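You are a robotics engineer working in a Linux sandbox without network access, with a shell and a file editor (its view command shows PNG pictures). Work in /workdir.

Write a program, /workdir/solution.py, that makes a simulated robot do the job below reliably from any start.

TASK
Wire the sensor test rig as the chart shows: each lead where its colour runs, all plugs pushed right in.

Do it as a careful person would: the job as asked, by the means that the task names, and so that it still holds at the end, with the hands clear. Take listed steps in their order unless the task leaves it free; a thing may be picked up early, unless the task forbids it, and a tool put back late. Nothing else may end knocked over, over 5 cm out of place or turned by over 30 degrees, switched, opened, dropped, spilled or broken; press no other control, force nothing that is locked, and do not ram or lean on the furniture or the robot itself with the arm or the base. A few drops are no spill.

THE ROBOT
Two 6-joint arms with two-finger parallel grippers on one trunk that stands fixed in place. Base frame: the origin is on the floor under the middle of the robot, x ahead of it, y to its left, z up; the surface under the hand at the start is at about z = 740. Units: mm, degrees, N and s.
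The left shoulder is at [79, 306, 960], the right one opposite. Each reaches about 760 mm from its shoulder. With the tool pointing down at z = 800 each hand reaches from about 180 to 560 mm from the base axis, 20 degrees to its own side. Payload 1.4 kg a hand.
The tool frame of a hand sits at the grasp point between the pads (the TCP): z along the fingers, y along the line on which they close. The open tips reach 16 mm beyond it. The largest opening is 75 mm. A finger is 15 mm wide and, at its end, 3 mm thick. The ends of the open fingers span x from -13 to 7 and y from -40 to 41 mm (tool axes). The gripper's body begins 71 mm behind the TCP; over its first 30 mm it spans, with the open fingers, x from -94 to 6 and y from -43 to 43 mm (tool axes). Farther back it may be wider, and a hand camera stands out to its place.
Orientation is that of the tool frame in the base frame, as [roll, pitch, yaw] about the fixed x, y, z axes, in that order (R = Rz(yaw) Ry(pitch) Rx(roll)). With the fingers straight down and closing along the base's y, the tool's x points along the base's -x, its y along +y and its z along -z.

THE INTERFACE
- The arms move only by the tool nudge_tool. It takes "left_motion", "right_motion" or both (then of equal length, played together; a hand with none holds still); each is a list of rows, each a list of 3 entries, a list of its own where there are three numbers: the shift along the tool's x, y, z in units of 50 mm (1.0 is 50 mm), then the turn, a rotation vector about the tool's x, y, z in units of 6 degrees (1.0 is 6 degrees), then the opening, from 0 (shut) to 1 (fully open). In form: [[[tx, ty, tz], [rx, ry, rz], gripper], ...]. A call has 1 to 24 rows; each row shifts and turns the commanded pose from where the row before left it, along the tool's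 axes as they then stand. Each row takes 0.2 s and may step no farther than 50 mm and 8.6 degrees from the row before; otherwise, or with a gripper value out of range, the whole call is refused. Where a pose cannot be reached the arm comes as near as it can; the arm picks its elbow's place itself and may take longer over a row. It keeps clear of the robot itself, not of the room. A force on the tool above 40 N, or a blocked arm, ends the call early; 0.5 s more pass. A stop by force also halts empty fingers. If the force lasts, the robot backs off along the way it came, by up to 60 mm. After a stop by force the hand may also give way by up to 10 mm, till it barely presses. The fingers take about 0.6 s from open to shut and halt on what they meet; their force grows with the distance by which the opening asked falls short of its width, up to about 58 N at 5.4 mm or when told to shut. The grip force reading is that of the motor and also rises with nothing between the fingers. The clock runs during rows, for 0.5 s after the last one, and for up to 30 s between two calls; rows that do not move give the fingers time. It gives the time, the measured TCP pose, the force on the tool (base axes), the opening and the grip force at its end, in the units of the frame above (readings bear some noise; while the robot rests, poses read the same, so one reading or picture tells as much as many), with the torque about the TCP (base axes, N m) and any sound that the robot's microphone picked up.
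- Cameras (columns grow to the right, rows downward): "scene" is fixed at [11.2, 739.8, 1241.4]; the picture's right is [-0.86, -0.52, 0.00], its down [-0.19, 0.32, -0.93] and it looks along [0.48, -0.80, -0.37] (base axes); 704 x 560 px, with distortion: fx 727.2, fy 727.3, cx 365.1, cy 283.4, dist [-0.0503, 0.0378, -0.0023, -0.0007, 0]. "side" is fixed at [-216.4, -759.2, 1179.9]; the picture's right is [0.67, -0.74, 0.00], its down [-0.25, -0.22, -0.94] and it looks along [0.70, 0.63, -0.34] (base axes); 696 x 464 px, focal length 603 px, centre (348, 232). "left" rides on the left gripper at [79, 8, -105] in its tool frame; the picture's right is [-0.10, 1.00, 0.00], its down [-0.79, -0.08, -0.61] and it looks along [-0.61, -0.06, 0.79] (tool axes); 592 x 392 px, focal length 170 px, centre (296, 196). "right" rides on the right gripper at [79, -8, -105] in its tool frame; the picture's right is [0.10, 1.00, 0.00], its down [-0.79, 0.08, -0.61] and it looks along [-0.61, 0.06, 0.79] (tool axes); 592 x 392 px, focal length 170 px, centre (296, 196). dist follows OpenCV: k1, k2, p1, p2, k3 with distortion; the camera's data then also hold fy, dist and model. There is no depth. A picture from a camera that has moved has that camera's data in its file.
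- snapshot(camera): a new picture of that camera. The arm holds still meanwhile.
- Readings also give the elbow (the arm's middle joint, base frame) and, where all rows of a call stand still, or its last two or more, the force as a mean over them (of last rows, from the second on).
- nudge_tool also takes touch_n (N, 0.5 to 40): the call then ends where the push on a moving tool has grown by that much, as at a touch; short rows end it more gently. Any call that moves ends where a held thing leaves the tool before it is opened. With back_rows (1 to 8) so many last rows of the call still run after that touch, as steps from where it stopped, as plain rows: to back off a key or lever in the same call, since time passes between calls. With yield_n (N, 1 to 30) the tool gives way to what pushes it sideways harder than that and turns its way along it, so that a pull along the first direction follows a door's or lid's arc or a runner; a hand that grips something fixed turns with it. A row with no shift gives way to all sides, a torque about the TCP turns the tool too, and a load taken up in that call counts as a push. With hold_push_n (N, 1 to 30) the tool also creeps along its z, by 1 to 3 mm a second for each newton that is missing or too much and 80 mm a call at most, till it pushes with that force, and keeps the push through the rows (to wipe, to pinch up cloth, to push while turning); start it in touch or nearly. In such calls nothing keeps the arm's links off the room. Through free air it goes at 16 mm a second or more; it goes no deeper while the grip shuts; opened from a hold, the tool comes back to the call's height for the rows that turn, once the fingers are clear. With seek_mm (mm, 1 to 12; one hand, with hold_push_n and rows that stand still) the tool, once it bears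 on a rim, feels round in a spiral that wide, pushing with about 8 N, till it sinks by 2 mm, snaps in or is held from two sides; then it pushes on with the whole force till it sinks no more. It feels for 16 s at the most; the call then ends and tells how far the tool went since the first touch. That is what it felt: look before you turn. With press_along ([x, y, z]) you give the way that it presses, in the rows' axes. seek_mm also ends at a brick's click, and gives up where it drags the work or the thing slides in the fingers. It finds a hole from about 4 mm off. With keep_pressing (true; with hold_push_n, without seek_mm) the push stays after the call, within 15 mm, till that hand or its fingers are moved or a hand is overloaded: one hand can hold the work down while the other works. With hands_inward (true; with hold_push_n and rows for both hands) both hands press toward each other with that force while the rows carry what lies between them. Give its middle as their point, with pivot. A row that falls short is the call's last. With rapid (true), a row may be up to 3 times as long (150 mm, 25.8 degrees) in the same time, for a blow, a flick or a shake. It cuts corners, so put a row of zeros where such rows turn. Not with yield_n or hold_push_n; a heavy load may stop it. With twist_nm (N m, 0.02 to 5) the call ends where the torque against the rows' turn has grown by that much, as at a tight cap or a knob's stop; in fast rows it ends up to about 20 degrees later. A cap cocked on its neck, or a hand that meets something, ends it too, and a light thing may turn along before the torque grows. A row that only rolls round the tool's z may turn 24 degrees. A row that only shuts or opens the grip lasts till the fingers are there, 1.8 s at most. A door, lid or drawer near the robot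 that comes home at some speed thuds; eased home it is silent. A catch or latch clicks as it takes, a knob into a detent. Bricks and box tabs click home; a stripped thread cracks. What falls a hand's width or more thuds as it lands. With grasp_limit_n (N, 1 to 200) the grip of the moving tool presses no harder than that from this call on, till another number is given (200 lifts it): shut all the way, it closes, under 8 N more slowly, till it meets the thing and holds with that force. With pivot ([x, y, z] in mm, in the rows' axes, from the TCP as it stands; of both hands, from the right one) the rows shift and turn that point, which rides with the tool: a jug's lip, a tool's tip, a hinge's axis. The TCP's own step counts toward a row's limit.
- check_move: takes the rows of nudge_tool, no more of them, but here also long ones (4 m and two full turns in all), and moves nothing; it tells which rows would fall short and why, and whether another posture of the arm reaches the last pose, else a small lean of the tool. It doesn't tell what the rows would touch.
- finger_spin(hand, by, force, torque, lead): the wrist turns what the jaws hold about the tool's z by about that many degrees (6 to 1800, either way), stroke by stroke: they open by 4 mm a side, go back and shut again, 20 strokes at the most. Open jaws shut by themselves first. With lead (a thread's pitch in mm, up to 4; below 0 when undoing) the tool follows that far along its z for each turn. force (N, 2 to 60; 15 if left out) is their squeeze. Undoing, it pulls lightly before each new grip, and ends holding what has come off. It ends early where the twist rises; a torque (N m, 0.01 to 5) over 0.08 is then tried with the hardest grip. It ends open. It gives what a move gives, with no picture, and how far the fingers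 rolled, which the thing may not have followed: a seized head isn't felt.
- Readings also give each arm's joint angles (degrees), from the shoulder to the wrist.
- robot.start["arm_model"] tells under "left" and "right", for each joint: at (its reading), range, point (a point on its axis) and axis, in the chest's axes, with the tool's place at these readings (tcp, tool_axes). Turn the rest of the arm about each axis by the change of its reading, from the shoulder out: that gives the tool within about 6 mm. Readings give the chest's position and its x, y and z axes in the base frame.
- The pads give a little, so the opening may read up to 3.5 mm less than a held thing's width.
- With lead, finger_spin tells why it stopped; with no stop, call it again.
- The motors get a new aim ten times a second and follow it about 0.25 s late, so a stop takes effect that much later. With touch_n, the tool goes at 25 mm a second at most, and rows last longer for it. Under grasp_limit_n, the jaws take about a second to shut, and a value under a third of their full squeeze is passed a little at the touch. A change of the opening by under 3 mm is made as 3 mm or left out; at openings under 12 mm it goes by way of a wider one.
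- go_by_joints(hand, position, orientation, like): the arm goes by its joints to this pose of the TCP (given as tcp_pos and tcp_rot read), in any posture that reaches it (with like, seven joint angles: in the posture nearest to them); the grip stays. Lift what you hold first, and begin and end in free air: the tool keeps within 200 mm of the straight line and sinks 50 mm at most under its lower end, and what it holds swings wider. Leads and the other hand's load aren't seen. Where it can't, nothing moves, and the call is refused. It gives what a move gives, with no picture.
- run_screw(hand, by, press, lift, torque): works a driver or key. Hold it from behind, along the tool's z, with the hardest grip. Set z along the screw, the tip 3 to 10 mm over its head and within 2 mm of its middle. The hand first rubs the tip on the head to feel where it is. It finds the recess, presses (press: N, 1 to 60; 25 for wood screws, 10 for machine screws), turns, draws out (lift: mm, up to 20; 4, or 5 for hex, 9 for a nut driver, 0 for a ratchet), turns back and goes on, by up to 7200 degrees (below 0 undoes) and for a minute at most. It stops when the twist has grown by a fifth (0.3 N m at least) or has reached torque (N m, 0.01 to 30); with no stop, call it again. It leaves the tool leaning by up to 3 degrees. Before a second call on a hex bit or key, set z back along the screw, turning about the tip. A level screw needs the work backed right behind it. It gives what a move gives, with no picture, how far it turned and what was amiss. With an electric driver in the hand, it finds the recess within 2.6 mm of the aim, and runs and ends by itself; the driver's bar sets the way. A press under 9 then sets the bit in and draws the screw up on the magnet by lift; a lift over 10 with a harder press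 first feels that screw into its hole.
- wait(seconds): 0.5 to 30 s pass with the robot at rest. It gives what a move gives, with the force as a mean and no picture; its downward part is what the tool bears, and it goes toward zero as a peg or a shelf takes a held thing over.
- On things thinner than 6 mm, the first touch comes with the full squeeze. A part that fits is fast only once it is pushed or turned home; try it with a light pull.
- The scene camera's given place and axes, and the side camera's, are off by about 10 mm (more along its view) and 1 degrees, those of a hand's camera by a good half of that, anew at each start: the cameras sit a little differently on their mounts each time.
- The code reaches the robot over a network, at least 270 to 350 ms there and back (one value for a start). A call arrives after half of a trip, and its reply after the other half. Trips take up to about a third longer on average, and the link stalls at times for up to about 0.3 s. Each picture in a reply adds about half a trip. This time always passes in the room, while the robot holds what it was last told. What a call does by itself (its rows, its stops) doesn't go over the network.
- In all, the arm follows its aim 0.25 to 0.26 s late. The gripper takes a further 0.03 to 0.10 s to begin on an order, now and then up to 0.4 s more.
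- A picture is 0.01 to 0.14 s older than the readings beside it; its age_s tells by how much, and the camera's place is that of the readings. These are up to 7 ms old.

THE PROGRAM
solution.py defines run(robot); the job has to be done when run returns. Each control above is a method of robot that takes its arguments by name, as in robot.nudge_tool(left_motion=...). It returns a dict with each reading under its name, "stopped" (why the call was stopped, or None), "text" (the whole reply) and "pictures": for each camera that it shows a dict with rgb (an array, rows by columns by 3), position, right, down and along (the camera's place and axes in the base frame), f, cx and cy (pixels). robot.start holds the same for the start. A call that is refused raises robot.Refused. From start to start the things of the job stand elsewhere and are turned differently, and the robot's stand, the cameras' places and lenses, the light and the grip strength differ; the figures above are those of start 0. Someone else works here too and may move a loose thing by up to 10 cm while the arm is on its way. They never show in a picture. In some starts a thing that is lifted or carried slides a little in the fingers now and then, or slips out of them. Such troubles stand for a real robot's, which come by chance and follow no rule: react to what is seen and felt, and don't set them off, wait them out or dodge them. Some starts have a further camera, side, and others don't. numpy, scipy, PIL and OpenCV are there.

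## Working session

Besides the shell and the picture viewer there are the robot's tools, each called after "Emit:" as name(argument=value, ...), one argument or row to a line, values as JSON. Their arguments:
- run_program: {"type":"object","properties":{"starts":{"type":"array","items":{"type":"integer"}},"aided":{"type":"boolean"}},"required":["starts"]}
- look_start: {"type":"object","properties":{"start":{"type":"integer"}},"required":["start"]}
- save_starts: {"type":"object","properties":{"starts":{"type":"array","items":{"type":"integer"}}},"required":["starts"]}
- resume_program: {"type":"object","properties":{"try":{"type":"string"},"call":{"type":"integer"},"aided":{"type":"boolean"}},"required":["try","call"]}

Start 0 reads:
clock: 0.0
left_tcp_pos: [299.3, 397.3, 1001.3]
left_tcp_rot: [179.5, -0.9, 179.9]
left_contact_force: [0.3, 0.2, -0.7]
left_moment: [0.02, -0.03, 0.03]
left_gripper_width: 75.0
left_grip_force: 0.1
left_joint angles: [-18.5, 6.7, 0.0, 92.8, 81.2, 90.7, -18.6]
left_elbow: [108.0, 316.2, 1222.2]
right_tcp_pos: [204.8, -513.9, 1003.4]
right_tcp_rot: [-179.4, -0.1, 179.7]
right_contact_force: [-0.1, 0.3, -0.7]
right_moment: [0.01, 0.01, 0.0]
right_gripper_width: 75.0
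right_grip_force: 0.0
right_joint angles: [-48.4, 2.7, 0.0, 96.6, 80.4, 90.4, -48.0]
right_elbow: [82.1, -324.1, 1224.0]
chest position: [0.0, -0.1, 960.0]
chest axes: [[1.0, 0.0, 0.0], [0.0, 1.0, 0.0], [0.0, 0.0, 1.0]]
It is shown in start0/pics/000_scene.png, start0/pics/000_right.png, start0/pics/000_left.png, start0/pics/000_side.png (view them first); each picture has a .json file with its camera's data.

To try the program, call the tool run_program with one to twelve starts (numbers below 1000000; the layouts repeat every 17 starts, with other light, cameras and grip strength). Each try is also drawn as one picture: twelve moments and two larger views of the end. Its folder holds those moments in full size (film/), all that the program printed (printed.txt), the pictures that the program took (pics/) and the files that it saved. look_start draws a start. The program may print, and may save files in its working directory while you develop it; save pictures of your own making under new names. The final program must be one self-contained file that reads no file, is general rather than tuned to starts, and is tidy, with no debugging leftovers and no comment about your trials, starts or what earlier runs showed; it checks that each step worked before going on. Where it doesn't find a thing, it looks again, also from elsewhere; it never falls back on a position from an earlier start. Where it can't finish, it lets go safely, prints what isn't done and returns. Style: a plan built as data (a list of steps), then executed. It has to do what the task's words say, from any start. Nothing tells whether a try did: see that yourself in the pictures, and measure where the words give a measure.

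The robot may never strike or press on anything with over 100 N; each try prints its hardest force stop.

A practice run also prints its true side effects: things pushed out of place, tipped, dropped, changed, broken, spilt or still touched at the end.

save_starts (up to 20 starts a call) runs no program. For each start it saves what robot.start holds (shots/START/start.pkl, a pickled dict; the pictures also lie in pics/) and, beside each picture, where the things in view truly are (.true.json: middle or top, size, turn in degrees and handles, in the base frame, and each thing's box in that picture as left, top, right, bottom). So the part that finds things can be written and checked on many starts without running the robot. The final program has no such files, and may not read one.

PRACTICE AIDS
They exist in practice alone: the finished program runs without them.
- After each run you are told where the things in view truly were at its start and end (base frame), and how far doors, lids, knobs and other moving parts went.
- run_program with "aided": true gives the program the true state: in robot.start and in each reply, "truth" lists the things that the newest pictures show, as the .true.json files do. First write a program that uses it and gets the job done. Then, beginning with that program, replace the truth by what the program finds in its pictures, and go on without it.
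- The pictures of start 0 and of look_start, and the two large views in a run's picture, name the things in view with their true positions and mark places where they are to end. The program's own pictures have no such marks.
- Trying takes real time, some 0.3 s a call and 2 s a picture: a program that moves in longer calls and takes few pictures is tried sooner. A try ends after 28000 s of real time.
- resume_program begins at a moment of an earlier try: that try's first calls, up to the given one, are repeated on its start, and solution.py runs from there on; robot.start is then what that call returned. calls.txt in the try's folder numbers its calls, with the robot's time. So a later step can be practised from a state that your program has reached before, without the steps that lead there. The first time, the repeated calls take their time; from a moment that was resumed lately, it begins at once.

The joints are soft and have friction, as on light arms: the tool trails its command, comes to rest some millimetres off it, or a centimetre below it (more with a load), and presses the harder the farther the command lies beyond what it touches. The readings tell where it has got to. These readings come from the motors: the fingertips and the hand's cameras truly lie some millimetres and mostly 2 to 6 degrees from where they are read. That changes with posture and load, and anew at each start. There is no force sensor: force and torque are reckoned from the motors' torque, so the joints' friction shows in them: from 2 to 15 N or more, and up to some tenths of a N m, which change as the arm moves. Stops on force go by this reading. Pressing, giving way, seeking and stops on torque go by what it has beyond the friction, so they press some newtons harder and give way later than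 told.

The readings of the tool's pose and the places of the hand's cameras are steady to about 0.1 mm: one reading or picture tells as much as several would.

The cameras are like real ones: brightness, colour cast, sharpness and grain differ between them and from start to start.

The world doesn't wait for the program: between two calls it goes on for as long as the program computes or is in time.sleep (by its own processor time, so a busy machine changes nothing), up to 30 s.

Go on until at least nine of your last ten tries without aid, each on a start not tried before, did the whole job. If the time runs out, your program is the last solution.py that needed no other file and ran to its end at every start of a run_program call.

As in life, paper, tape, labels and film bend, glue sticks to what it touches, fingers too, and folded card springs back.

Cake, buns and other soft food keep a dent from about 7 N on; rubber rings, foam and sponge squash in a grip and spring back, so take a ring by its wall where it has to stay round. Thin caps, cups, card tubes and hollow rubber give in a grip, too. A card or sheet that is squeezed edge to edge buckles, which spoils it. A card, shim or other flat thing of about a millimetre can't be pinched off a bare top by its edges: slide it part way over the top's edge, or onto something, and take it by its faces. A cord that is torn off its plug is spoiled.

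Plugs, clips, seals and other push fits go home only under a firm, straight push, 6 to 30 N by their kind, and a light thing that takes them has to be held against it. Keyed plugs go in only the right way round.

```bash
cd /workdir; ls -laR . | head -50; for f in start0/pics/*.json; do echo $f; cat $f; echo; done; nproc; free -g; python3 -c "import cv2, scipy, numpy, PIL; print(cv2.__version__, scipy.__version__, numpy.__version__, PIL.__version__)"
```

```text
.:
total 16
drwxr-xr-x  4 agent agent 4096 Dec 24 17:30 .
drwxr-xr-x 22 root  root  4096 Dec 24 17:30 ..
drwxr-xr-x  2 agent agent 4096 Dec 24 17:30 pics
drwxr-xr-x  3 agent agent 4096 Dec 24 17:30 start0

./pics:
total 8
drwxr-xr-x 2 agent agent 4096 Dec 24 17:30 .
drwxr-xr-x 4 agent agent 4096 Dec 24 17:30 ..

./start0:
total 12
drwxr-xr-x 3 agent agent 4096 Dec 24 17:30 .
drwxr-xr-x 4 agent agent 4096 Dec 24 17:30 ..
drwxr-xr-x 2 agent agent 4096 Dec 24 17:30 pics

./start0/pics:
total 1644
drwxr-xr-x 2 agent agent   4096 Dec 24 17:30 .
drwxr-xr-x 3 agent agent   4096 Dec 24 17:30 ..
-rw-r--r-- 1 agent agent    194 Jan  1  1970 000_left.json
-rw-r--r-- 1 agent agent 307672 Jan  1  1970 000_left.png
-rw-r--r-- 1 agent agent    198 Jan  1  1970 000_right.json
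-rw-r--r-- 1 agent agent 349521 Jan  1  1970 000_right.png
-rw-r--r-- 1 agent agent    276 Jan  1  1970 000_scene.json
-rw-r--r-- 1 agent agent 584780 Jan  1  1970 000_scene.png
-rw-r--r-- 1 agent agent    197 Jan  1  1970 000_side.json
-rw-r--r-- 1 agent agent 409294 Jan  1  1970 000_side.png
start0/pics/000_left.json
{"position": [220.7, 403.7, 1107.1], "right": [0.0994, 0.995, 0.0057], "down": [0.796, -0.0829, 0.5996], "along": [0.5971, -0.055, -0.8003], "f": 169.8, "cx": 296.0, "cy": 196.0, "age_s": 0.138}
start0/pics/000_right.json
{"position": [125.3, -519.4, 1108.2], "right": [-0.0908, 0.9958, -0.0108], "down": [0.7886, 0.0785, 0.6099], "along": [0.6082, 0.0469, -0.7925], "f": 169.8, "cx": 296.0, "cy": 196.0, "age_s": 0.119}
start0/pics/000_scene.json
{"position": [11.2, 739.8, 1241.4], "right": [-0.8555, -0.5178, 0.0], "down": [-0.1909, 0.3153, -0.9296], "along": [0.4813, -0.7953, -0.3686], "f": 727.2, "cx": 365.1, "cy": 283.4, "fy": 727.3, "dist": [-0.0503, 0.0378, -0.0023, -0.0007, 0], "model": "radial", "age_s": 0.109}
start0/pics/000_side.json
{"position": [-216.4, -759.2, 1179.9], "right": [0.6676, -0.7446, 0.0], "down": [-0.2502, -0.2243, -0.9419], "along": [0.7013, 0.6288, -0.336], "f": 603.0, "cx": 348.0, "cy": 232.0, "age_s": 0.139}
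2
               total        used        free      shared  buff/cache   available
Mem:               3           0           3           0           0           3
Swap:              0           0           0
4.12.0 1.16.1 2.3.5 12.3.0
```

View /workdir/start0/pics/000_scene.png

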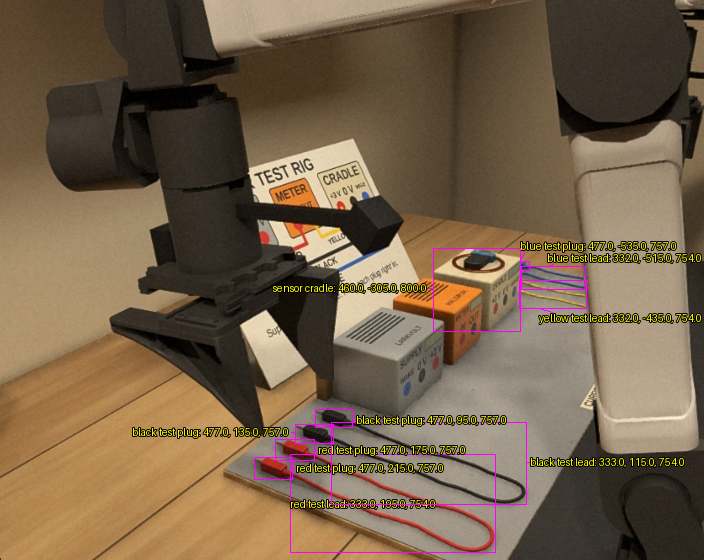

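View /workdir/start0/pics/000_side.png

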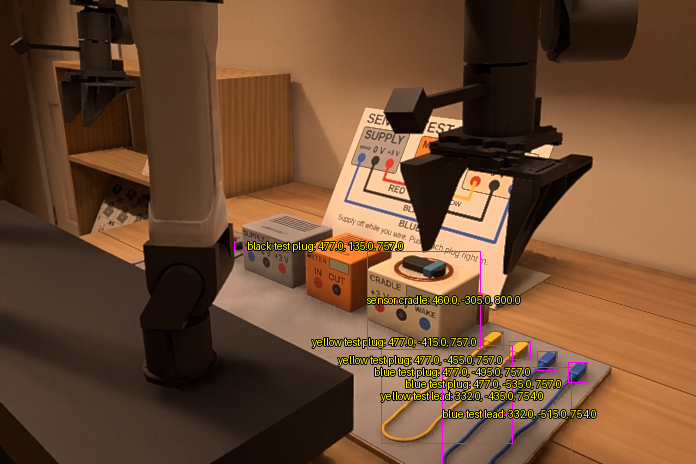

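View /workdir/start0/pics/000_left.png

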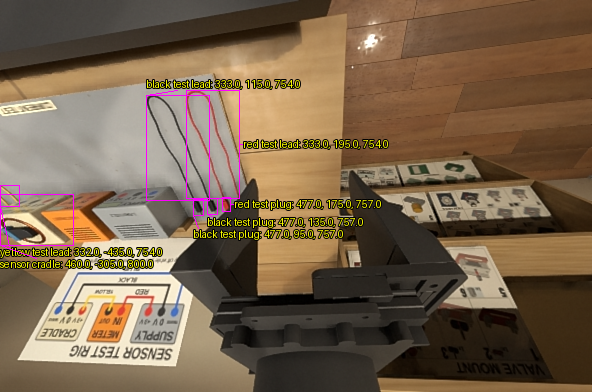

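View /workdir/start0/pics/000_right.png

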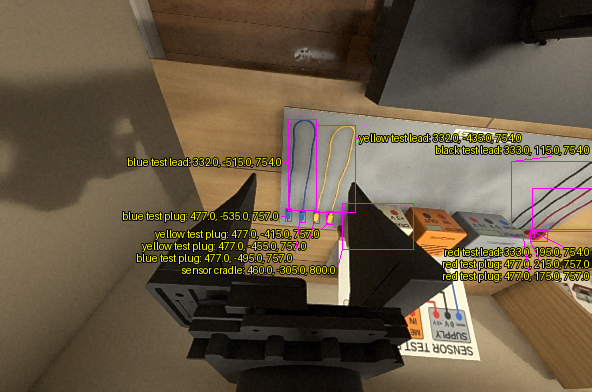

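Emit:
save_starts(
  starts=[0,1,2,3,4,5,6,7,8,9,10,11,12,13,14,15,16],
)

```text
shots/0: start.pkl, pics/000_scene.true.json, pics/000_right.true.json, pics/000_left.true.json, pics/000_side.true.json
shots/1: start.pkl, pics/000_scene.true.json, pics/000_right.true.json, pics/000_left.true.json, pics/000_side.true.json
shots/2: start.pkl, pics/000_scene.true.json, pics/000_right.true.json, pics/000_left.true.json, pics/000_side.true.json
shots/3: start.pkl, pics/000_scene.true.json, pics/000_right.true.json, pics/000_left.true.json, pics/000_side.true.json
shots/4: start.pkl, pics/000_scene.true.json, pics/000_right.true.json, pics/000_left.true.json, pics/000_side.true.json
shots/5: start.pkl, pics/000_scene.true.json, pics/000_right.true.json, pics/000_left.true.json, pics/000_side.true.json
shots/6: start.pkl, pics/000_scene.true.json, pics/000_right.true.json, pics/000_left.true.json, pics/000_side.true.json
shots/7: start.pkl, pics/000_scene.true.json, pics/000_right.true.json, pics/000_left.true.json, pics/000_side.true.json
shots/8: start.pkl, pics/000_scene.true.json, pics/000_right.true.json, pics/000_left.true.json, pics/000_side.true.json
shots/9: start.pkl, pics/000_scene.true.json, pics/000_right.true.json, pics/000_left.true.json, pics/000_side.true.json
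shots/10: start.pkl, pics/000_scene.true.json, pics/000_right.true.json, pics/000_left.true.json, pics/000_side.true.json
shots/11: start.pkl, pics/000_scene.true.json, pics/000_right.true.json, pics/000_left.true.json, pics/000_side.true.json
shots/12: start.pkl, pics/000_scene.true.json, pics/000_right.true.json, pics/000_left.true.json, pics/000_side.true.json
shots/13: start.pkl, pics/000_scene.true.json, pics/000_right.true.json, pics/000_left.true.json, pics/000_side.true.json
shots/14: start.pkl, pics/000_scene.true.json, pics/000_right.true.json, pics/000_left.true.json, pics/000_side.true.json
shots/15: start.pkl, pics/000_scene.true.json, pics/000_right.true.json, pics/000_left.true.json, pics/000_side.true.json
shots/16: start.pkl, pics/000_scene.true.json, pics/000_right.true.json, pics/000_left.true.json, pics/000_side.true.json
```

```bash
cd /workdir; ls -R shots/0 shots/1; for c in scene left right side; do echo $c; cat shots/0/pics/000_$c.true.json; echo; done; python3 -c "
import pickle
s=pickle.load(open('shots/0/start.pkl','rb'))
for k,v in s.items():
    if k=='pictures':
        for c,p in v.items(): print(c,{a:(b if a!='rgb' else b.shape) for a,b in p.items()})
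    else: print(k,':',v)
"
```

```text
shots/0:
pics
start.pkl

shots/0/pics:
000_left.json
000_left.png
000_left.true.json
000_right.json
000_right.png
000_right.true.json
000_scene.json
000_scene.png
000_scene.true.json
000_side.json
000_side.png
000_side.true.json

shots/1:
pics
start.pkl

shots/1/pics:
000_left.json
000_left.png
000_left.true.json
000_right.json
000_right.png
000_right.true.json
000_scene.json
000_scene.png
000_scene.true.json
000_side.json
000_side.png
000_side.true.json
scene
{"time_s": 0.0, "things": [{"name": "red test lead", "centre": [333.0, 195.0, 754.0], "corners": [[228.0, 212.0, 753.0], [230.0, 180.0, 753.0], [453.0, 175.0, 757.0], [453.0, 215.0, 757.0]], "top_z": 758.0, "box": [290, 454, 495, 552]}, {"name": "red test plug", "centre": [477.0, 215.0, 757.0], "size": [13.0, 13.0, 53.0], "yaw": 90.0, "tilt": 90, "foot_top_z": [751.0, 764.0], "box": [254, 457, 292, 479]}, {"name": "red test plug", "centre": [477.0, 175.0, 757.0], "size": [13.0, 13.0, 53.0], "yaw": 90.0, "tilt": 90, "foot_top_z": [751.0, 764.0], "box": [275, 439, 314, 460]}, {"name": "black test lead", "centre": [333.0, 115.0, 754.0], "corners": [[229.0, 130.0, 753.0], [226.0, 102.0, 753.0], [453.0, 95.0, 757.0], [453.0, 135.0, 757.0]], "top_z": 758.0, "box": [331, 422, 526, 504]}, {"name": "black test plug", "centre": [477.0, 135.0, 757.0], "size": [13.0, 13.0, 53.0], "yaw": 90.0, "tilt": 90, "foot_top_z": [751.0, 764.0], "box": [295, 424, 333, 443]}, {"name": "black test plug", "centre": [477.0, 95.0, 757.0], "size": [13.0, 13.0, 53.0], "yaw": 90.0, "tilt": 90, "foot_top_z": [751.0, 764.0], "box": [315, 409, 352, 427]}, {"name": "yellow test lead", "centre": [332.0, -435.0, 754.0], "corners": [[225.0, -422.0, 753.0], [229.0, -451.0, 753.0], [453.0, -455.0, 757.0], [453.0, -415.0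, 757.0]], "top_z": 758.0, "box": [519, 280, 586, 308]}, {"name": "yellow test plug", "centre": [477.0, -415.0, 757.0], "size": [13.0, 13.0, 53.0], "yaw": 90.0, "tilt": 90, "foot_top_z": [751.0, 764.0]}, {"name": "yellow test plug", "centre": [477.0, -455.0, 757.0], "size": [13.0, 13.0, 53.0], "yaw": 90.0, "tilt": 90, "foot_top_z": [751.0, 764.0]}, {"name": "blue test lead", "centre": [332.0, -515.0, 754.0], "corners": [[225.0, -501.0, 753.0], [223.0, -530.0, 753.0], [453.0, -535.0, 757.0], [453.0, -495.0, 757.0]], "top_z": 758.0, "box": [521, 266, 585, 289]}, {"name": "blue test plug", "centre": [477.0, -495.0, 757.0], "size": [13.0, 13.0, 53.0], "yaw": 90.0, "tilt": 90, "foot_top_z": [751.0, 764.0]}, {"name": "blue test plug", "centre": [477.0, -535.0, 757.0], "size": [13.0, 13.0, 53.0], "yaw": 90.0, "tilt": 90, "foot_top_z": [751.0, 764.0], "box": [520, 261, 529, 270]}, {"name": "sensor cradle", "centre": [460.0, -305.0, 800.0], "size": [130.0, 100.0, 98.0], "yaw": -90.0, "tilt": 0, "foot_top_z": [751.0, 849.0], "box": [433, 248, 520, 331]}]}
left
{"time_s": 0.0, "things": [{"name": "red test lead", "centre": [333.0, 195.0, 754.0], "corners": [[228.0, 212.0, 753.0], [230.0, 180.0, 753.0], [453.0, 175.0, 757.0], [453.0, 215.0, 757.0]], "top_z": 758.0, "box": [186, 90, 239, 198]}, {"name": "red test plug", "centre": [477.0, 215.0, 757.0], "size": [13.0, 13.0, 53.0], "yaw": 90.0, "tilt": 90, "foot_top_z": [751.0, 764.0]}, {"name": "red test plug", "centre": [477.0, 175.0, 757.0], "size": [13.0, 13.0, 53.0], "yaw": 90.0, "tilt": 90, "foot_top_z": [751.0, 764.0], "box": [222, 197, 230, 211]}, {"name": "black test lead", "centre": [333.0, 115.0, 754.0], "corners": [[229.0, 130.0, 753.0], [226.0, 102.0, 753.0], [453.0, 95.0, 757.0], [453.0, 135.0, 757.0]], "top_z": 758.0, "box":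 [146, 95, 209, 200]}, {"name": "black test plug", "centre": [477.0, 135.0, 757.0], "size": [13.0, 13.0, 53.0], "yaw": 90.0, "tilt": 90, "foot_top_z": [751.0, 764.0], "box": [207, 198, 217, 214]}, {"name": "black test plug", "centre": [477.0, 95.0, 757.0], "size": [13.0, 13.0, 53.0], "yaw": 90.0, "tilt": 90, "foot_top_z": [751.0, 764.0], "box": [193, 199, 203, 215]}, {"name": "yellow test lead", "centre": [332.0, -435.0, 754.0], "corners": [[225.0, -422.0, 753.0], [229.0, -451.0, 753.0], [453.0, -455.0, 757.0], [453.0, -415.0, 757.0]], "top_z": 758.0, "box": [0, 185, 19, 206]}, {"name": "yellow test plug", "centre": [477.0, -415.0, 757.0], "size": [13.0, 13.0, 53.0], "yaw": 90.0, "tilt": 90, "foot_top_z": [751.0, 764.0]}, {"name": "yellow test plug", "centre": [477.0, -455.0, 757.0], "size": [13.0, 13.0, 53.0], "yaw": 90.0, "tilt": 90, "foot_top_z": [751.0, 764.0]}, {"name": "blue test lead", "centre": [332.0, -515.0, 754.0], "corners": [[225.0, -501.0, 753.0], [223.0, -530.0, 753.0], [453.0, -535.0, 757.0], [453.0, -495.0, 757.0]], "top_z": 758.0}, {"name": "blue test plug", "centre": [477.0, -495.0, 757.0], "size": [13.0, 13.0, 53.0], "yaw": 90.0, "tilt": 90, "foot_top_z": [751.0, 764.0]}, {"name": "blue test plug", "centre": [477.0, -535.0, 757.0], "size": [13.0, 13.0, 53.0], "yaw": 90.0, "tilt": 90, "foot_top_z": [751.0, 764.0]}, {"name": "sensor cradle", "centre": [460.0, -305.0, 800.0], "size": [130.0, 100.0, 98.0], "yaw": -90.0, "tilt": 0, "foot_top_z": [751.0, 849.0], "box": [0, 194, 73, 245]}]}
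right
{"time_s": 0.0, "things": [{"name": "red test lead", "centre": [333.0, 195.0, 754.0], "corners": [[228.0, 212.0, 753.0], [230.0, 180.0, 753.0], [453.0, 175.0, 757.0], [453.0, 215.0, 757.0]], "top_z": 758.0, "box": [532, 188, 592, 231]}, {"name": "red test plug", "centre": [477.0, 215.0, 757.0], "size": [13.0, 13.0, 53.0], "yaw": 90.0, "tilt": 90, "foot_top_z": [751.0, 764.0], "box": [530, 230, 547, 241]}, {"name": "red test plug", "centre": [477.0, 175.0, 757.0], "size": [13.0, 13.0, 53.0], "yaw": 90.0, "tilt": 90, "foot_top_z": [751.0, 764.0], "box": [523, 229, 534, 237]}, {"name": "black test lead", "centre": [333.0, 115.0, 754.0], "corners": [[229.0, 130.0, 753.0], [226.0, 102.0, 753.0], [453.0, 95.0, 757.0], [453.0, 135.0, 757.0]], "top_z": 758.0, "box": [511, 161, 592, 229]}, {"name": "black test plug", "centre": [477.0, 135.0, 757.0], "size": [13.0, 13.0, 53.0], "yaw": 90.0, "tilt": 90, "foot_top_z": [751.0, 764.0]}, {"name": "black test plug", "centre": [477.0, 95.0, 757.0], "size": [13.0, 13.0, 53.0], "yaw": 90.0, "tilt": 90, "foot_top_z": [751.0, 764.0]}, {"name": "yellow test lead", "centre": [332.0, -435.0, 754.0], "corners": [[225.0, -422.0, 753.0], [229.0, -451.0, 753.0], [453.0, -455.0, 757.0], [453.0, -415.0, 757.0]], "top_z": 758.0, "box": [316, 125, 355, 212]}, {"name": "yellow test plug", "centre": [477.0, -415.0, 757.0], "size": [13.0, 13.0, 53.0], "yaw": 90.0, "tilt": 90, "foot_top_z": [751.0, 764.0], "box": [326, 211, 333, 224]}, {"name": "yellow test plug", "centre": [477.0, -455.0, 757.0], "size": [13.0, 13.0, 53.0], "yaw": 90.0, "tilt": 90, "foot_top_z": [751.0, 764.0], "box": [313, 211, 319, 223]}, {"name": "blue test lead", "centre": [332.0, -515.0, 754.0], "corners": [[225.0, -501.0, 753.0], [223.0, -530.0, 753.0], [453.0, -535.0, 757.0],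 [453.0, -495.0, 757.0]], "top_z": 758.0, "box": [288, 119, 316, 210]}, {"name": "blue test plug", "centre": [477.0, -495.0, 757.0], "size": [13.0, 13.0, 53.0], "yaw": 90.0, "tilt": 90, "foot_top_z": [751.0, 764.0], "box": [299, 210, 305, 222]}, {"name": "blue test plug", "centre": [477.0, -535.0, 757.0], "size": [13.0, 13.0, 53.0], "yaw": 90.0, "tilt": 90, "foot_top_z": [751.0, 764.0], "box": [285, 208, 291, 221]}, {"name": "sensor cradle", "centre": [460.0, -305.0, 800.0], "size": [130.0, 100.0, 98.0], "yaw": -90.0, "tilt": 0, "foot_top_z": [751.0, 849.0], "box": [342, 203, 413, 249]}]}
side
{"time_s": 0.0, "things": [{"name": "red test lead", "centre": [333.0, 195.0, 754.0], "corners": [[228.0, 212.0, 753.0], [230.0, 180.0, 753.0], [453.0, 175.0, 757.0], [453.0, 215.0, 757.0]], "top_z": 758.0}, {"name": "red test plug", "centre": [477.0, 215.0, 757.0], "size": [13.0, 13.0, 53.0], "yaw": 90.0, "tilt": 90, "foot_top_z": [751.0, 764.0]}, {"name": "red test plug", "centre": [477.0, 175.0, 757.0], "size": [13.0, 13.0, 53.0], "yaw": 90.0, "tilt": 90, "foot_top_z": [751.0, 764.0]}, {"name": "black test lead", "centre": [333.0, 115.0, 754.0], "corners": [[229.0, 130.0, 753.0], [226.0, 102.0, 753.0], [453.0, 95.0, 757.0], [453.0, 135.0, 757.0]], "top_z": 758.0}, {"name": "black test plug", "centre": [477.0, 135.0, 757.0], "size": [13.0, 13.0, 53.0], "yaw": 90.0, "tilt": 90, "foot_top_z": [751.0, 764.0], "box": [234, 241, 243, 251]}, {"name": "black test plug", "centre": [477.0, 95.0, 757.0], "size": [13.0, 13.0, 53.0], "yaw": 90.0, "tilt": 90, "foot_top_z": [751.0, 764.0]}, {"name": "yellow test lead", "centre": [332.0, -435.0, 754.0], "corners": [[225.0, -422.0, 753.0], [229.0, -451.0, 753.0], [453.0, -455.0, 757.0], [453.0, -415.0, 757.0]], "top_z": 758.0, "box": [381, 345,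 512, 443]}, {"name": "yellow test plug", "centre": [477.0, -415.0, 757.0], "size": [13.0, 13.0, 53.0], "yaw": 90.0, "tilt": 90, "foot_top_z": [751.0, 764.0], "box": [483, 331, 503, 349]}, {"name": "yellow test plug", "centre": [477.0, -455.0, 757.0], "size": [13.0, 13.0, 53.0], "yaw": 90.0, "tilt": 90, "foot_top_z": [751.0, 764.0], "box": [509, 341, 530, 359]}, {"name": "blue test lead", "centre": [332.0, -515.0, 754.0], "corners": [[225.0, -501.0, 753.0], [223.0, -530.0, 753.0], [453.0, -535.0, 757.0], [453.0, -495.0, 757.0]], "top_z": 758.0, "box": [442, 367, 571, 464]}, {"name": "blue test plug", "centre": [477.0, -495.0, 757.0], "size": [13.0, 13.0, 53.0], "yaw": 90.0, "tilt": 90, "foot_top_z": [751.0, 764.0], "box": [537, 351, 557, 370]}, {"name": "blue test plug", "centre": [477.0, -535.0, 757.0], "size": [13.0, 13.0, 53.0], "yaw": 90.0, "tilt": 90, "foot_top_z": [751.0, 764.0], "box": [568, 362, 587, 382]}, {"name": "sensor cradle", "centre": [460.0, -305.0, 800.0], "size": [130.0, 100.0, 98.0], "yaw": -90.0, "tilt": 0, "foot_top_z": [751.0, 849.0], "box": [367, 251, 480, 349]}]}
stopped : None
text : clock: 0.0
left_tcp_pos: [299.3, 397.3, 1001.3]
left_tcp_rot: [179.5, -0.9, 179.9]
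left_contact_force: [0.3, 0.2, -0.7]
left_moment: [0.02, -0.03, 0.03]
left_gripper_width: 75.0
left_grip_force: 0.1
left_joint angles: [-18.5, 6.7, 0.0, 92.8, 81.2, 90.7, -18.6]
left_elbow: [108.0, 316.2, 1222.2]
right_tcp_pos: [204.8, -513.9, 1003.4]
right_tcp_rot: [-179.4, -0.1, 179.7]
right_contact_force: [-0.1, 0.3, -0.7]
right_moment: [0.01, 0.01, 0.0]
right_gripper_width: 75.0
right_grip_force: 0.0
right_joint angles: [-48.4, 2.7, 0.0, 96.6, 80.4, 90.4, -48.0]
right_elbow: [82.1, -324.1, 1224.0]
chest position: [0.0, -0.1, 960.0]
chest axes: [[1.0, 0.0, 0.0], [0.0, 1.0, 0.0], [0.0, 0.0, 1.0]]
clock : 0.0
left_tcp_pos : [299.3, 397.3, 1001.3]
left_tcp_rot : [179.5, -0.9, 179.9]
left_contact_force : [0.3, 0.2, -0.7]
left_moment : [0.02, -0.03, 0.03]
left_gripper_width : 75.0
left_grip_force : 0.1
left_joint angles : [-18.5, 6.7, 0.0, 92.8, 81.2, 90.7, -18.6]
left_elbow : [108.0, 316.2, 1222.2]
right_tcp_pos : [204.8, -513.9, 1003.4]
right_tcp_rot : [-179.4, -0.1, 179.7]
right_contact_force : [-0.1, 0.3, -0.7]
right_moment : [0.01, 0.01, 0.0]
right_gripper_width : 75.0
right_grip_force : 0.0
right_joint angles : [-48.4, 2.7, 0.0, 96.6, 80.4, 90.4, -48.0]
right_elbow : [82.1, -324.1, 1224.0]
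chest position : [0.0, -0.1, 960.0]
chest axes : [[1.0, 0.0, 0.0], [0.0, 1.0, 0.0], [0.0, 0.0, 1.0]]
scene {'position': array([  11.2,  739.8, 1241.4]), 'right': array([-0.8555, -0.5178,  0.    ]), 'down': array([-0.1909,  0.3153, -0.9296]), 'along': array([ 0.4813, -0.7953, -0.3686]), 'f': 727.2, 'cx': 365.1, 'cy': 283.4, 'fy': 727.3, 'dist': array([-0.0503,  0.0378, -0.0023, -0.0007,  0.    ]), 'model': 'radial', 'age_s': 0.109, 'rgb': (560, 704, 3)}
right {'position': array([ 125.3, -519.4, 1108.2]), 'right': array([-0.0908,  0.9958, -0.0108]), 'down': array([0.7886, 0.0785, 0.6099]), 'along': array([ 0.6082,  0.0469, -0.7925]), 'f': 169.8, 'cx': 296.0, 'cy': 196.0, 'age_s': 0.119, 'rgb': (392, 592, 3)}
left {'position': array([ 220.7,  403.7, 1107.1]), 'right': array([0.0994, 0.995 , 0.0057]), 'down': array([ 0.796 , -0.0829,  0.5996]), 'along': array([ 0.5971, -0.055 , -0.8003]), 'f': 169.8, 'cx': 296.0, 'cy': 196.0, 'age_s': 0.138, 'rgb': (392, 592, 3)}
side {'position': array([-216.4, -759.2, 1179.9]), 'right': array([ 0.6676, -0.7446,  0.    ]), 'down': array([-0.2502, -0.2243, -0.9419]), 'along': array([ 0.7013,  0.6288, -0.336 ]), 'f': 603.0, 'cx': 348.0, 'cy': 232.0, 'age_s': 0.139, 'rgb': (464, 696, 3)}
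arm_model : {'left': {'at': [-18.53, 6.66, 0.0, 92.85, 81.15, 90.71, -18.59], 'range': [[-148.0, 173.0], [-88.0, 118.0], [0.0, 0.0], [2.0, 175.0], [-88.0, 88.0], [2.0, 178.0], [-118.0, 118.0]], 'point': [[60.0, 300.0, -40.9], [79.0, 306.3, 0.0], [79.0, 306.3, 0.0], [108.0, 316.1, 262.2], [346.5, 396.0, 280.9], [383.1, 408.3, 206.5], [345.2, 396.1, 171.6]], 'axis': [[0.0, 0.0, -1.0], [-0.3179, 0.9481, 0.0], [0.0, 0.0, 0.0], [-0.3179, 0.9481, 0.0], [-0.3179, 0.9481, 0.0], [0.9481, 0.3178, -0.0115], [0.0149, -0.0081, 0.9999]], 'slides': [False, False, False, False, False, False, False], 'tcp': [299.2, 397.2, 41.3], 'tool_axes': [[-0.9999, 0.001, 0.0149], [0.0011, 1.0, 0.0081], [-0.0149, 0.0081, -0.9999]]}, 'right': {'at': [-48.38, 2.68, 0.0, 96.55, 80.4, 90.45, -48.04], 'range': [[-148.0, 173.0], [-88.0, 118.0], [0.0, 0.0], [2.0, 175.0], [-88.0, 88.0], [2.0, 178.0], [-118.0, 118.0]], 'point': [[60.0, -300.0, -40.9], [73.3, -314.9, 0.0], [73.3, -314.9, 0.0], [81.5, -324.2, 263.7], [248.5, -512.1, 283.6], [275.1, -542.0, 209.9], [248.8, -512.9, 174.3]], 'axis': [[0.0, 0.0, 1.0], [0.7475, 0.6642, 0.0], [0.0, 0.0, 0.0], [0.7475, 0.6642, 0.0], [0.7475, 0.6642, 0.0], [-0.6642, 0.7475, -0.0064], [-0.0016, -0.0099, -1.0]], 'slides': [False, False, False, False, False, False, False], 'tcp': [204.6, -513.9, 43.4], 'tool_axes': [[-1.0, 0.0058, 0.0016], [0.0058, 0.9999, -0.01], [-0.0016, -0.0099, -1.0]]}}
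```

```bash
cd /workdir; cat > summ.py <<'E'
import json,pickle,glob
for s in range(17):
    st=pickle.load(open(f'shots/{s}/start.pkl','rb'))
    print('==',s,list(st['pictures']),st['left_tcp_pos'],st['right_tcp_pos'],st['chest position'])
    seen={}
    for f in glob.glob(f'shots/{s}/pics/*.true.json'):
        for t in json.load(open(f))['things']:
            seen[(t['name'],tuple(t['centre']))]=t
    for k,t in sorted(seen.items()):
        print('  ',t['name'],t['centre'],t.get('size'),t.get('yaw'),t.get('corners',''))
E
python3 summ.py | head -150
python3 - <<'E'
from PIL import Image
for cam in ['scene','side','left','right']:
    ims=[Image.open(f'/workdir/shots/{s}/pics/000_{cam}.png') for s in range(17)]
    w,h=ims[0].size
    for part,(a,b) in enumerate([(0,9),(9,17)]):
        M=Image.new('RGB',(w*3,h*3))
        for i,im in enumerate(ims[a:b]):
            M.paste(im,((i%3)*w,(i//3)*h))
        M.save(f'/workdir/pics/m_{cam}_{part}.png')
E
```

```text
== 0 ['scene', 'right', 'left', 'side'] [299.3, 397.3, 1001.3] [204.8, -513.9, 1003.4] [0.0, -0.1, 960.0]
   black test lead [333.0, 115.0, 754.0] None None [[229.0, 130.0, 753.0], [226.0, 102.0, 753.0], [453.0, 95.0, 757.0], [453.0, 135.0, 757.0]]
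   black test plug [477.0, 95.0, 757.0] [13.0, 13.0, 53.0] 90.0 
   black test plug [477.0, 135.0, 757.0] [13.0, 13.0, 53.0] 90.0 
   blue test lead [332.0, -515.0, 754.0] None None [[225.0, -501.0, 753.0], [223.0, -530.0, 753.0], [453.0, -535.0, 757.0], [453.0, -495.0, 757.0]]
   blue test plug [477.0, -535.0, 757.0] [13.0, 13.0, 53.0] 90.0 
   blue test plug [477.0, -495.0, 757.0] [13.0, 13.0, 53.0] 90.0 
   red test lead [333.0, 195.0, 754.0] None None [[228.0, 212.0, 753.0], [230.0, 180.0, 753.0], [453.0, 175.0, 757.0], [453.0, 215.0, 757.0]]
   red test plug [477.0, 175.0, 757.0] [13.0, 13.0, 53.0] 90.0 
   red test plug [477.0, 215.0, 757.0] [13.0, 13.0, 53.0] 90.0 
   sensor cradle [460.0, -305.0, 800.0] [130.0, 100.0, 98.0] -90.0 
   yellow test lead [332.0, -435.0, 754.0] None None [[225.0, -422.0, 753.0], [229.0, -451.0, 753.0], [453.0, -455.0, 757.0], [453.0, -415.0, 757.0]]
   yellow test plug [477.0, -455.0, 757.0] [13.0, 13.0, 53.0] 90.0 
   yellow test plug [477.0, -415.0, 757.0] [13.0, 13.0, 53.0] 90.0 
== 1 ['scene', 'right', 'left', 'side'] [300.9, 397.3, 1003.5] [204.4, -514.2, 1004.0] [0.2, 0.1, 960.1]
   black test lead [331.0, 98.0, 754.0] None None [[228.0, 112.0, 753.0], [224.0, 84.0, 753.0], [452.0, 80.0, 757.0], [451.0, 120.0, 757.0]]
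   black test plug [476.0, 80.0, 757.0] [13.0, 13.0, 53.0] 91.0 
   black test plug [476.0, 120.0, 757.0] [13.0, 13.0, 53.0] 91.0 
   blue test lead [340.0, -532.0, 754.0] None None [[232.0, -520.0, 753.0], [231.0, -548.0, 753.0], [461.0, -550.0, 757.0], [460.0, -510.0, 757.0]]
   blue test plug [485.0, -550.0, 757.0] [13.0, 13.0, 53.0] 91.0 
   blue test plug [485.0, -510.0, 757.0] [13.0, 13.0, 53.0] 91.0 
   red test lead [330.0, 179.0, 754.0] None None [[225.0, 194.0, 753.0], [228.0, 162.0, 753.0], [451.0, 160.0, 757.0], [450.0, 200.0, 757.0]]
   red test plug [475.0, 160.0, 757.0] [13.0, 13.0, 53.0] 91.0 
   red test plug [475.0, 200.0, 757.0] [13.0, 13.0, 53.0] 91.0 
   sensor cradle [464.0, -320.0, 800.0] [130.0, 100.0, 98.0] -89.0 
   yellow test lead [339.0, -452.0, 754.0] None None [[231.0, -440.0, 753.0], [235.0, -469.0, 753.0], [459.0, -470.0, 757.0], [459.0, -430.0, 757.0]]
   yellow test plug [483.0, -430.0, 757.0] [13.0, 13.0, 53.0] 91.0 
   yellow test plug [484.0, -470.0, 757.0] [13.0, 13.0, 53.0] 91.0 
== 2 ['scene', 'right', 'left', 'side'] [267.4, 461.8, 1002.6] [303.0, -138.8, 1004.4] [-0.1, 0.0, 960.0]
   bench supply [460.0, 135.0, 793.0] [130.0, 100.0, 85.0] -90.0 
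   black test lead [332.0, 265.0, 754.0] None None [[229.0, 280.0, 753.0], [226.0, 252.0, 753.0], [453.0, 245.0, 757.0], [453.0, 285.0, 757.0]]
   black test plug [477.0, 245.0, 757.0] [13.0, 13.0, 53.0] 90.0 
   black test plug [477.0, 285.0, 757.0] [13.0, 13.0, 53.0] 90.0 
   blue test lead [332.0, -365.0, 754.0] None None [[225.0, -351.0, 753.0], [223.0, -380.0, 753.0], [453.0, -385.0, 757.0], [453.0, -345.0, 757.0]]
   blue test plug [478.0, -385.0, 757.0] [13.0, 13.0, 53.0] 90.0 
   blue test plug [478.0, -345.0, 757.0] [13.0, 13.0, 53.0] 90.0 
   current meter [460.0, -10.0, 793.0] [100.0, 100.0, 85.0] -90.0 
   grey parts board [365.0, -10.0, 768.0] [800.0, 330.0, 56.0] -90.0 
   red test lead [332.0, 345.0, 754.0] None None [[228.0, 362.0, 753.0], [230.0, 331.0, 753.0], [453.0, 325.0, 757.0], [453.0, 365.0, 757.0]]
   red test plug [477.0, 325.0, 757.0] [13.0, 13.0, 53.0] 90.0 
   red test plug [477.0, 365.0, 757.0] [13.0, 13.0, 53.0] 90.0 
   sensor cradle [460.0, -155.0, 800.0] [130.0, 100.0, 98.0] -90.0 
   yellow test lead [333.0, -285.0, 754.0] None None [[225.0, -272.0, 753.0], [229.0, -301.0, 753.0], [453.0, -305.0, 757.0], [453.0, -265.0, 757.0]]
   yellow test plug [478.0, -305.0, 757.0] [13.0, 13.0, 53.0] 90.0 
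   yellow test plug [478.0, -265.0, 757.0] [13.0, 13.0, 53.0] 90.0 
== 3 ['scene', 'right', 'left', 'side'] [252.3, 479.1, 1002.8] [272.6, -447.6, 1000.7] [-0.1, -0.1, 960.0]
   bench supply [510.0, 185.0, 793.0] [130.0, 100.0, 85.0] -90.0 
   black test lead [382.0, 315.0, 754.0] None None [[279.0, 330.0, 753.0], [275.0, 302.0, 753.0], [503.0, 295.0, 757.0], [503.0, 335.0, 757.0]]
   black test plug [527.0, 295.0, 757.0] [13.0, 13.0, 53.0] 90.0 
   black test plug [527.0, 335.0, 757.0] [13.0, 13.0, 53.0] 90.0 
   blue test lead [382.0, -315.0, 754.0] None None [[275.0, -301.0, 753.0], [273.0, -330.0, 753.0], [503.0, -335.0, 757.0], [503.0, -295.0, 757.0]]
   blue test plug [528.0, -335.0, 757.0] [13.0, 13.0, 53.0] 90.0 
   blue test plug [528.0, -295.0, 757.0] [13.0, 13.0, 53.0] 90.0 
   red test lead [382.0, 395.0, 754.0] None None [[278.0, 412.0, 753.0], [280.0, 381.0, 753.0], [503.0, 375.0, 757.0], [503.0, 415.0, 757.0]]
   red test plug [527.0, 375.0, 757.0] [13.0, 13.0, 53.0] 90.0 
   red test plug [527.0, 415.0, 757.0] [13.0, 13.0, 53.0] 90.0 
   yellow test lead [383.0, -235.0, 754.0] None None [[275.0, -222.0, 753.0], [279.0, -251.0, 753.0], [503.0, -255.0, 757.0], [503.0, -215.0, 757.0]]
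   yellow test plug [528.0, -255.0, 757.0] [13.0, 13.0, 53.0] 90.0 
   yellow test plug [528.0, -215.0, 757.0] [13.0, 13.0, 53.0] 90.0 
== 4 ['scene', 'right', 'left', 'side'] [265.4, 57.7, 1005.3] [285.6, -171.6, 1003.9] [0.1, -0.1, 959.8]
   bench supply [461.0, 52.0, 793.0] [130.0, 100.0, 85.0] -90.0 
   black test lead [333.0, 182.0, 754.0] None None [[230.0, 197.0, 753.0], [226.0, 169.0, 753.0], [454.0, 162.0, 757.0], [454.0, 202.0, 757.0]]
   black test plug [478.0, 162.0, 757.0] [13.0, 13.0, 53.0] 90.0 
   black test plug [478.0, 202.0, 757.0] [13.0, 13.0, 53.0] 90.0 
   blue test lead [334.0, -448.0, 754.0] None None [[227.0, -435.0, 753.0], [225.0, -463.0, 753.0], [455.0, -468.0, 757.0], [455.0, -428.0, 757.0]]
   blue test plug [479.0, -468.0, 757.0] [13.0, 13.0, 53.0] 90.0 
   blue test plug [479.0, -428.0, 757.0] [13.0, 13.0, 53.0] 90.0 
   current meter [461.0, -93.0, 793.0] [100.0, 100.0, 85.0] -90.0 
   grey parts board [366.0, -93.0, 768.0] [800.0, 330.0, 56.0] -90.0 
   red test lead [333.0, 262.0, 754.0] None None [[228.0, 279.0, 753.0], [230.0, 247.0, 753.0], [454.0, 242.0, 757.0], [453.0, 282.0, 757.0]]
   red test plug [478.0, 242.0, 757.0] [13.0, 13.0, 53.0] 90.0 
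   red test plug [478.0, 282.0, 757.0] [13.0, 13.0, 53.0] 90.0 
   sensor cradle [462.0, -238.0, 800.0] [130.0, 100.0, 98.0] -90.0 
   yellow test lead [334.0, -368.0, 754.0] None None [[227.0, -355.0, 753.0], [231.0, -385.0, 753.0], [455.0, -388.0, 757.0], [455.0, -348.0, 757.0]]
   yellow test plug [479.0, -388.0, 757.0] [13.0, 13.0, 53.0] 90.0 
   yellow test plug [479.0, -348.0, 757.0] [13.0, 13.0, 53.0] 90.0 
== 5 ['scene', 'right', 'left', 'side'] [301.3, 140.4, 1005.0] [304.2, -135.2, 1003.8] [-0.0, 0.1, 960.0]
   bench supply [407.0, 123.0, 793.0] [130.0, 100.0, 85.0] -89.0 
   black test lead [277.0, 251.0, 754.0] None None [[173.0, 264.0, 753.0], [170.0, 236.0, 753.0], [398.0, 233.0, 757.0], [397.0, 273.0, 757.0]]
   black test plug [421.0, 273.0, 757.0] [13.0, 13.0, 53.0] 91.0 
   black test plug [422.0, 233.0, 757.0] [13.0, 13.0, 53.0] 91.0 
   blue test lead [288.0, -379.0, 754.0] None None [[180.0, -367.0, 753.0], [179.0, -396.0, 753.0], [409.0, -397.0, 757.0], [408.0, -357.0, 757.0]]
   blue test plug [432.0, -357.0, 757.0] [13.0, 13.0, 53.0] 91.0 
   blue test plug [433.0, -397.0, 757.0] [13.0, 13.0, 53.0] 91.0 
   current meter [409.0, -22.0, 793.0] [100.0, 100.0, 85.0] -89.0 
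   grey parts board [314.0, -24.0, 768.0] [800.0, 330.0, 56.0] -89.0 
   red test lead [275.0, 331.0, 754.0] None None [[171.0, 346.0, 753.0], [173.0, 314.0, 753.0], [396.0, 313.0, 757.0], [395.0, 353.0, 757.0]]
   red test plug [420.0, 353.0, 757.0] [13.0, 13.0, 53.0] 91.0 
   red test plug [421.0, 313.0, 757.0] [13.0, 13.0, 53.0] 91.0 
   sensor cradle [412.0, -167.0, 800.0] [130.0, 100.0, 98.0] -89.0 
   yellow test lead [286.0, -299.0, 754.0] None None [[179.0, -288.0, 753.0], [183.0, -317.0, 753.0], [407.0, -317.0, 757.0], [407.0, -277.0, 757.0]]
   yellow test plug [431.0, -277.0, 757.0] [13.0, 13.0, 53.0] 91.0 
   yellow test plug [432.0, -317.0, 757.0] [13.0, 13.0, 53.0] 91.0 
== 6 ['scene', 'right', 'left', 'side'] [300.3, 398.8, 1001.2] [310.7, -242.9, 1024.9] [-0.1, 0.1, 960.3]
   bench supply [457.0, -8.0, 793.0] [130.0, 100.0, 85.0] -90.0 
   black test lead [328.0, 121.0, 754.0] None None [[225.0, 136.0, 753.0], [221.0, 108.0, 753.0], [449.0, 102.0, 757.0], [449.0, 142.0, 757.0]]
   black test plug [473.0, 102.0, 757.0] [13.0, 13.0, 53.0] 90.0 
   black test plug [473.0, 142.0, 757.0] [13.0, 13.0, 53.0] 90.0 
   blue test lead [332.0, -509.0, 754.0] None None [[224.0, -496.0, 753.0], [223.0, -524.0, 753.0], [453.0, -528.0, 757.0], [453.0, -488.0, 757.0]]
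   blue test plug [477.0, -528.0, 757.0] [13.0, 13.0, 53.0] 90.0 
   blue test plug [477.0, -488.0, 757.0] [13.0, 13.0, 53.0] 90.0 
   current meter [457.0, -153.0, 793.0] [100.0, 100.0, 85.0] -90.0 
   grey parts board [362.0, -153.0, 768.0] [800.0, 330.0, 56.0] -90.0 
   red test lead [328.0, 202.0, 754.0] None None [[223.0, 218.0, 753.0], [225.0, 186.0, 753.0], [448.0, 182.0, 757.0], [448.0, 222.0, 757.0]]
   red test plug [473.0, 182.0, 757.0] [13.0, 13.0, 53.0] 90.0 
   red test plug [473.0, 222.0, 757.0] [13.0, 13.0, 53.0] 90.0 
   sensor cradle [458.0, -298.0, 800.0] [130.0, 100.0, 98.0] -90.0 
   yellow test lead [332.0, -429.0, 754.0] None None [[224.0, -416.0, 753.0], [228.0, -446.0, 753.0], [452.0, -448.0, 757.0], [452.0, -408.0, 757.0]]
   yellow test plug [477.0, -448.0, 757.0] [13.0, 13.0, 53.0] 90.0 
   yellow test plug [477.0, -408.0, 757.0] [13.0, 13.0, 53.0] 90.0 
== 7 ['scene', 'right', 'left', 'side'] [271.5, 18.3, 1006.5] [297.9, -298.6, 1004.3] [-0.1, 0.0, 960.0]
   bench supply [410.0, -15.0, 793.0] [130.0, 100.0, 85.0] -90.0 
   black test lead [282.0, 115.0, 754.0] None None [[179.0, 130.0, 753.0], [176.0, 102.0, 753.0], [403.0, 95.0, 757.0], [403.0, 135.0, 757.0]]
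   black test plug [427.0, 95.0, 757.0] [13.0, 13.0, 53.0] 90.0 
   black test plug [427.0, 135.0, 757.0] [13.0, 13.0, 53.0] 90.0 
   blue test lead [282.0, -515.0, 754.0] None None [[175.0, -501.0, 753.0], [173.0, -530.0, 753.0], [403.0, -535.0, 757.0], [403.0, -495.0, 757.0]]
   blue test plug [428.0, -535.0, 757.0] [13.0, 13.0, 53.0] 90.0 
   blue test plug [428.0, -495.0, 757.0] [13.0, 13.0, 53.0] 90.0 
   current meter [410.0, -160.0, 793.0] [100.0, 100.0, 85.0] -90.0 
   grey parts board [315.0, -160.0, 768.0] [800.0, 330.0, 56.0] -90.0 
   red test lead [282.0, 195.0, 754.0] None None [[178.0, 212.0, 753.0], [180.0, 181.0, 753.0], [403.0, 175.0, 757.0], [403.0, 215.0, 757.0]]
   red test plug [427.0, 175.0, 757.0] [13.0, 13.0, 53.0] 90.0 
   red test plug [427.0, 215.0, 757.0] [13.0, 13.0, 53.0] 90.0 
   sensor cradle [410.0, -305.0, 800.0] [130.0, 100.0, 98.0] -90.0 
   yellow test lead [283.0, -435.0, 754.0] None None [[175.0, -422.0, 753.0], [179.0, -451.0, 753.0], [403.0, -455.0, 757.0], [403.0, -415.0, 757.0]]
   yellow test plug [428.0, -455.0, 757.0] [13.0, 13.0, 53.0] 90.0 
   yellow test plug [428.0, -415.0, 757.0] [13.0, 13.0, 53.0] 90.0 
== 8 ['scene', 'right', 'left', 'side'] [277.2, 441.5, 1001.6] [246.4, -481.7, 1003.8] [0.0, -0.1, 959.9]
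   black test lead [426.0, 201.0, 754.0] None None [[323.0, 215.0, 753.0], [320.0, 187.0, 753.0], [547.0, 183.0, 757.0], [547.0, 223.0, 757.0]]
   black test plug [571.0, 223.0, 757.0] [13.0, 13.0, 53.0] 91.0 
   black test plug [572.0, 183.0, 757.0] [13.0, 13.0, 53.0] 91.0 
   blue test lead [437.0, -429.0, 754.0] None None [[329.0, -417.0, 753.0], [328.0, -445.0, 753.0], [558.0, -447.0, 757.0], [557.0, -407.0, 757.0]]
   blue test plug [582.0, -447.0, 757.0] [13.0, 13.0, 53.0] 91.0 
   blue test plug [582.0, -407.0, 757.0] [13.0, 13.0, 53.0] 91.0 
   red test lead [425.0, 281.0, 754.0] None None [[320.0, 296.0, 753.0], [323.0, 265.0, 753.0], [546.0, 263.0, 757.0], [545.0, 303.0, 757.0]]
   red test plug [570.0, 263.0, 757.0] [13.0, 13.0, 53.0] 91.0 
   red test plug [570.0, 303.0, 757.0] [13.0, 13.0, 53.0] 91.0 
   yellow test lead [436.0, -349.0, 754.0] None None [[328.0, -337.0, 753.0], [332.0, -367.0, 753.0], [556.0, -367.0, 757.0], [556.0, -327.0, 757.0]]
   yellow test plug [580.0, -327.0, 757.0] [13.0, 13.0, 53.0] 91.0 
   yellow test plug [581.0, -367.0, 757.0] [13.0, 13.0, 53.0] 91.0 
== 9 ['scene', 'right', 'left', 'side'] [265.7, 68.5, 1004.5] [324.6, -224.2, 1004.4] [0.0, 0.1, 959.9]
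   bench supply [410.0, 35.0, 793.0] [130.0, 100.0, 85.0] -90.0 
   black test lead [283.0, 165.0, 754.0] None None [[179.0, 180.0, 753.0], [176.0, 152.0, 753.0], [403.0, 145.0, 757.0], [403.0, 185.0, 757.0]]
   black test plug [427.0, 145.0, 757.0] [13.0, 13.0, 53.0] 90.0 
   black test plug [427.0, 185.0, 757.0] [13.0, 13.0, 53.0] 90.0 
   blue test lead [282.0, -465.0, 754.0] None None [[175.0, -451.0, 753.0], [173.0, -480.0, 753.0], [403.0, -485.0, 757.0], [403.0, -445.0, 757.0]]
   blue test plug [427.0, -485.0, 757.0] [13.0, 13.0, 53.0] 90.0 
   blue test plug [427.0, -445.0, 757.0] [13.0, 13.0, 53.0] 90.0 
   current meter [410.0, -110.0, 793.0] [100.0, 100.0, 85.0] -90.0 
   grey parts board [315.0, -110.0, 768.0] [800.0, 330.0, 56.0] -90.0 
```

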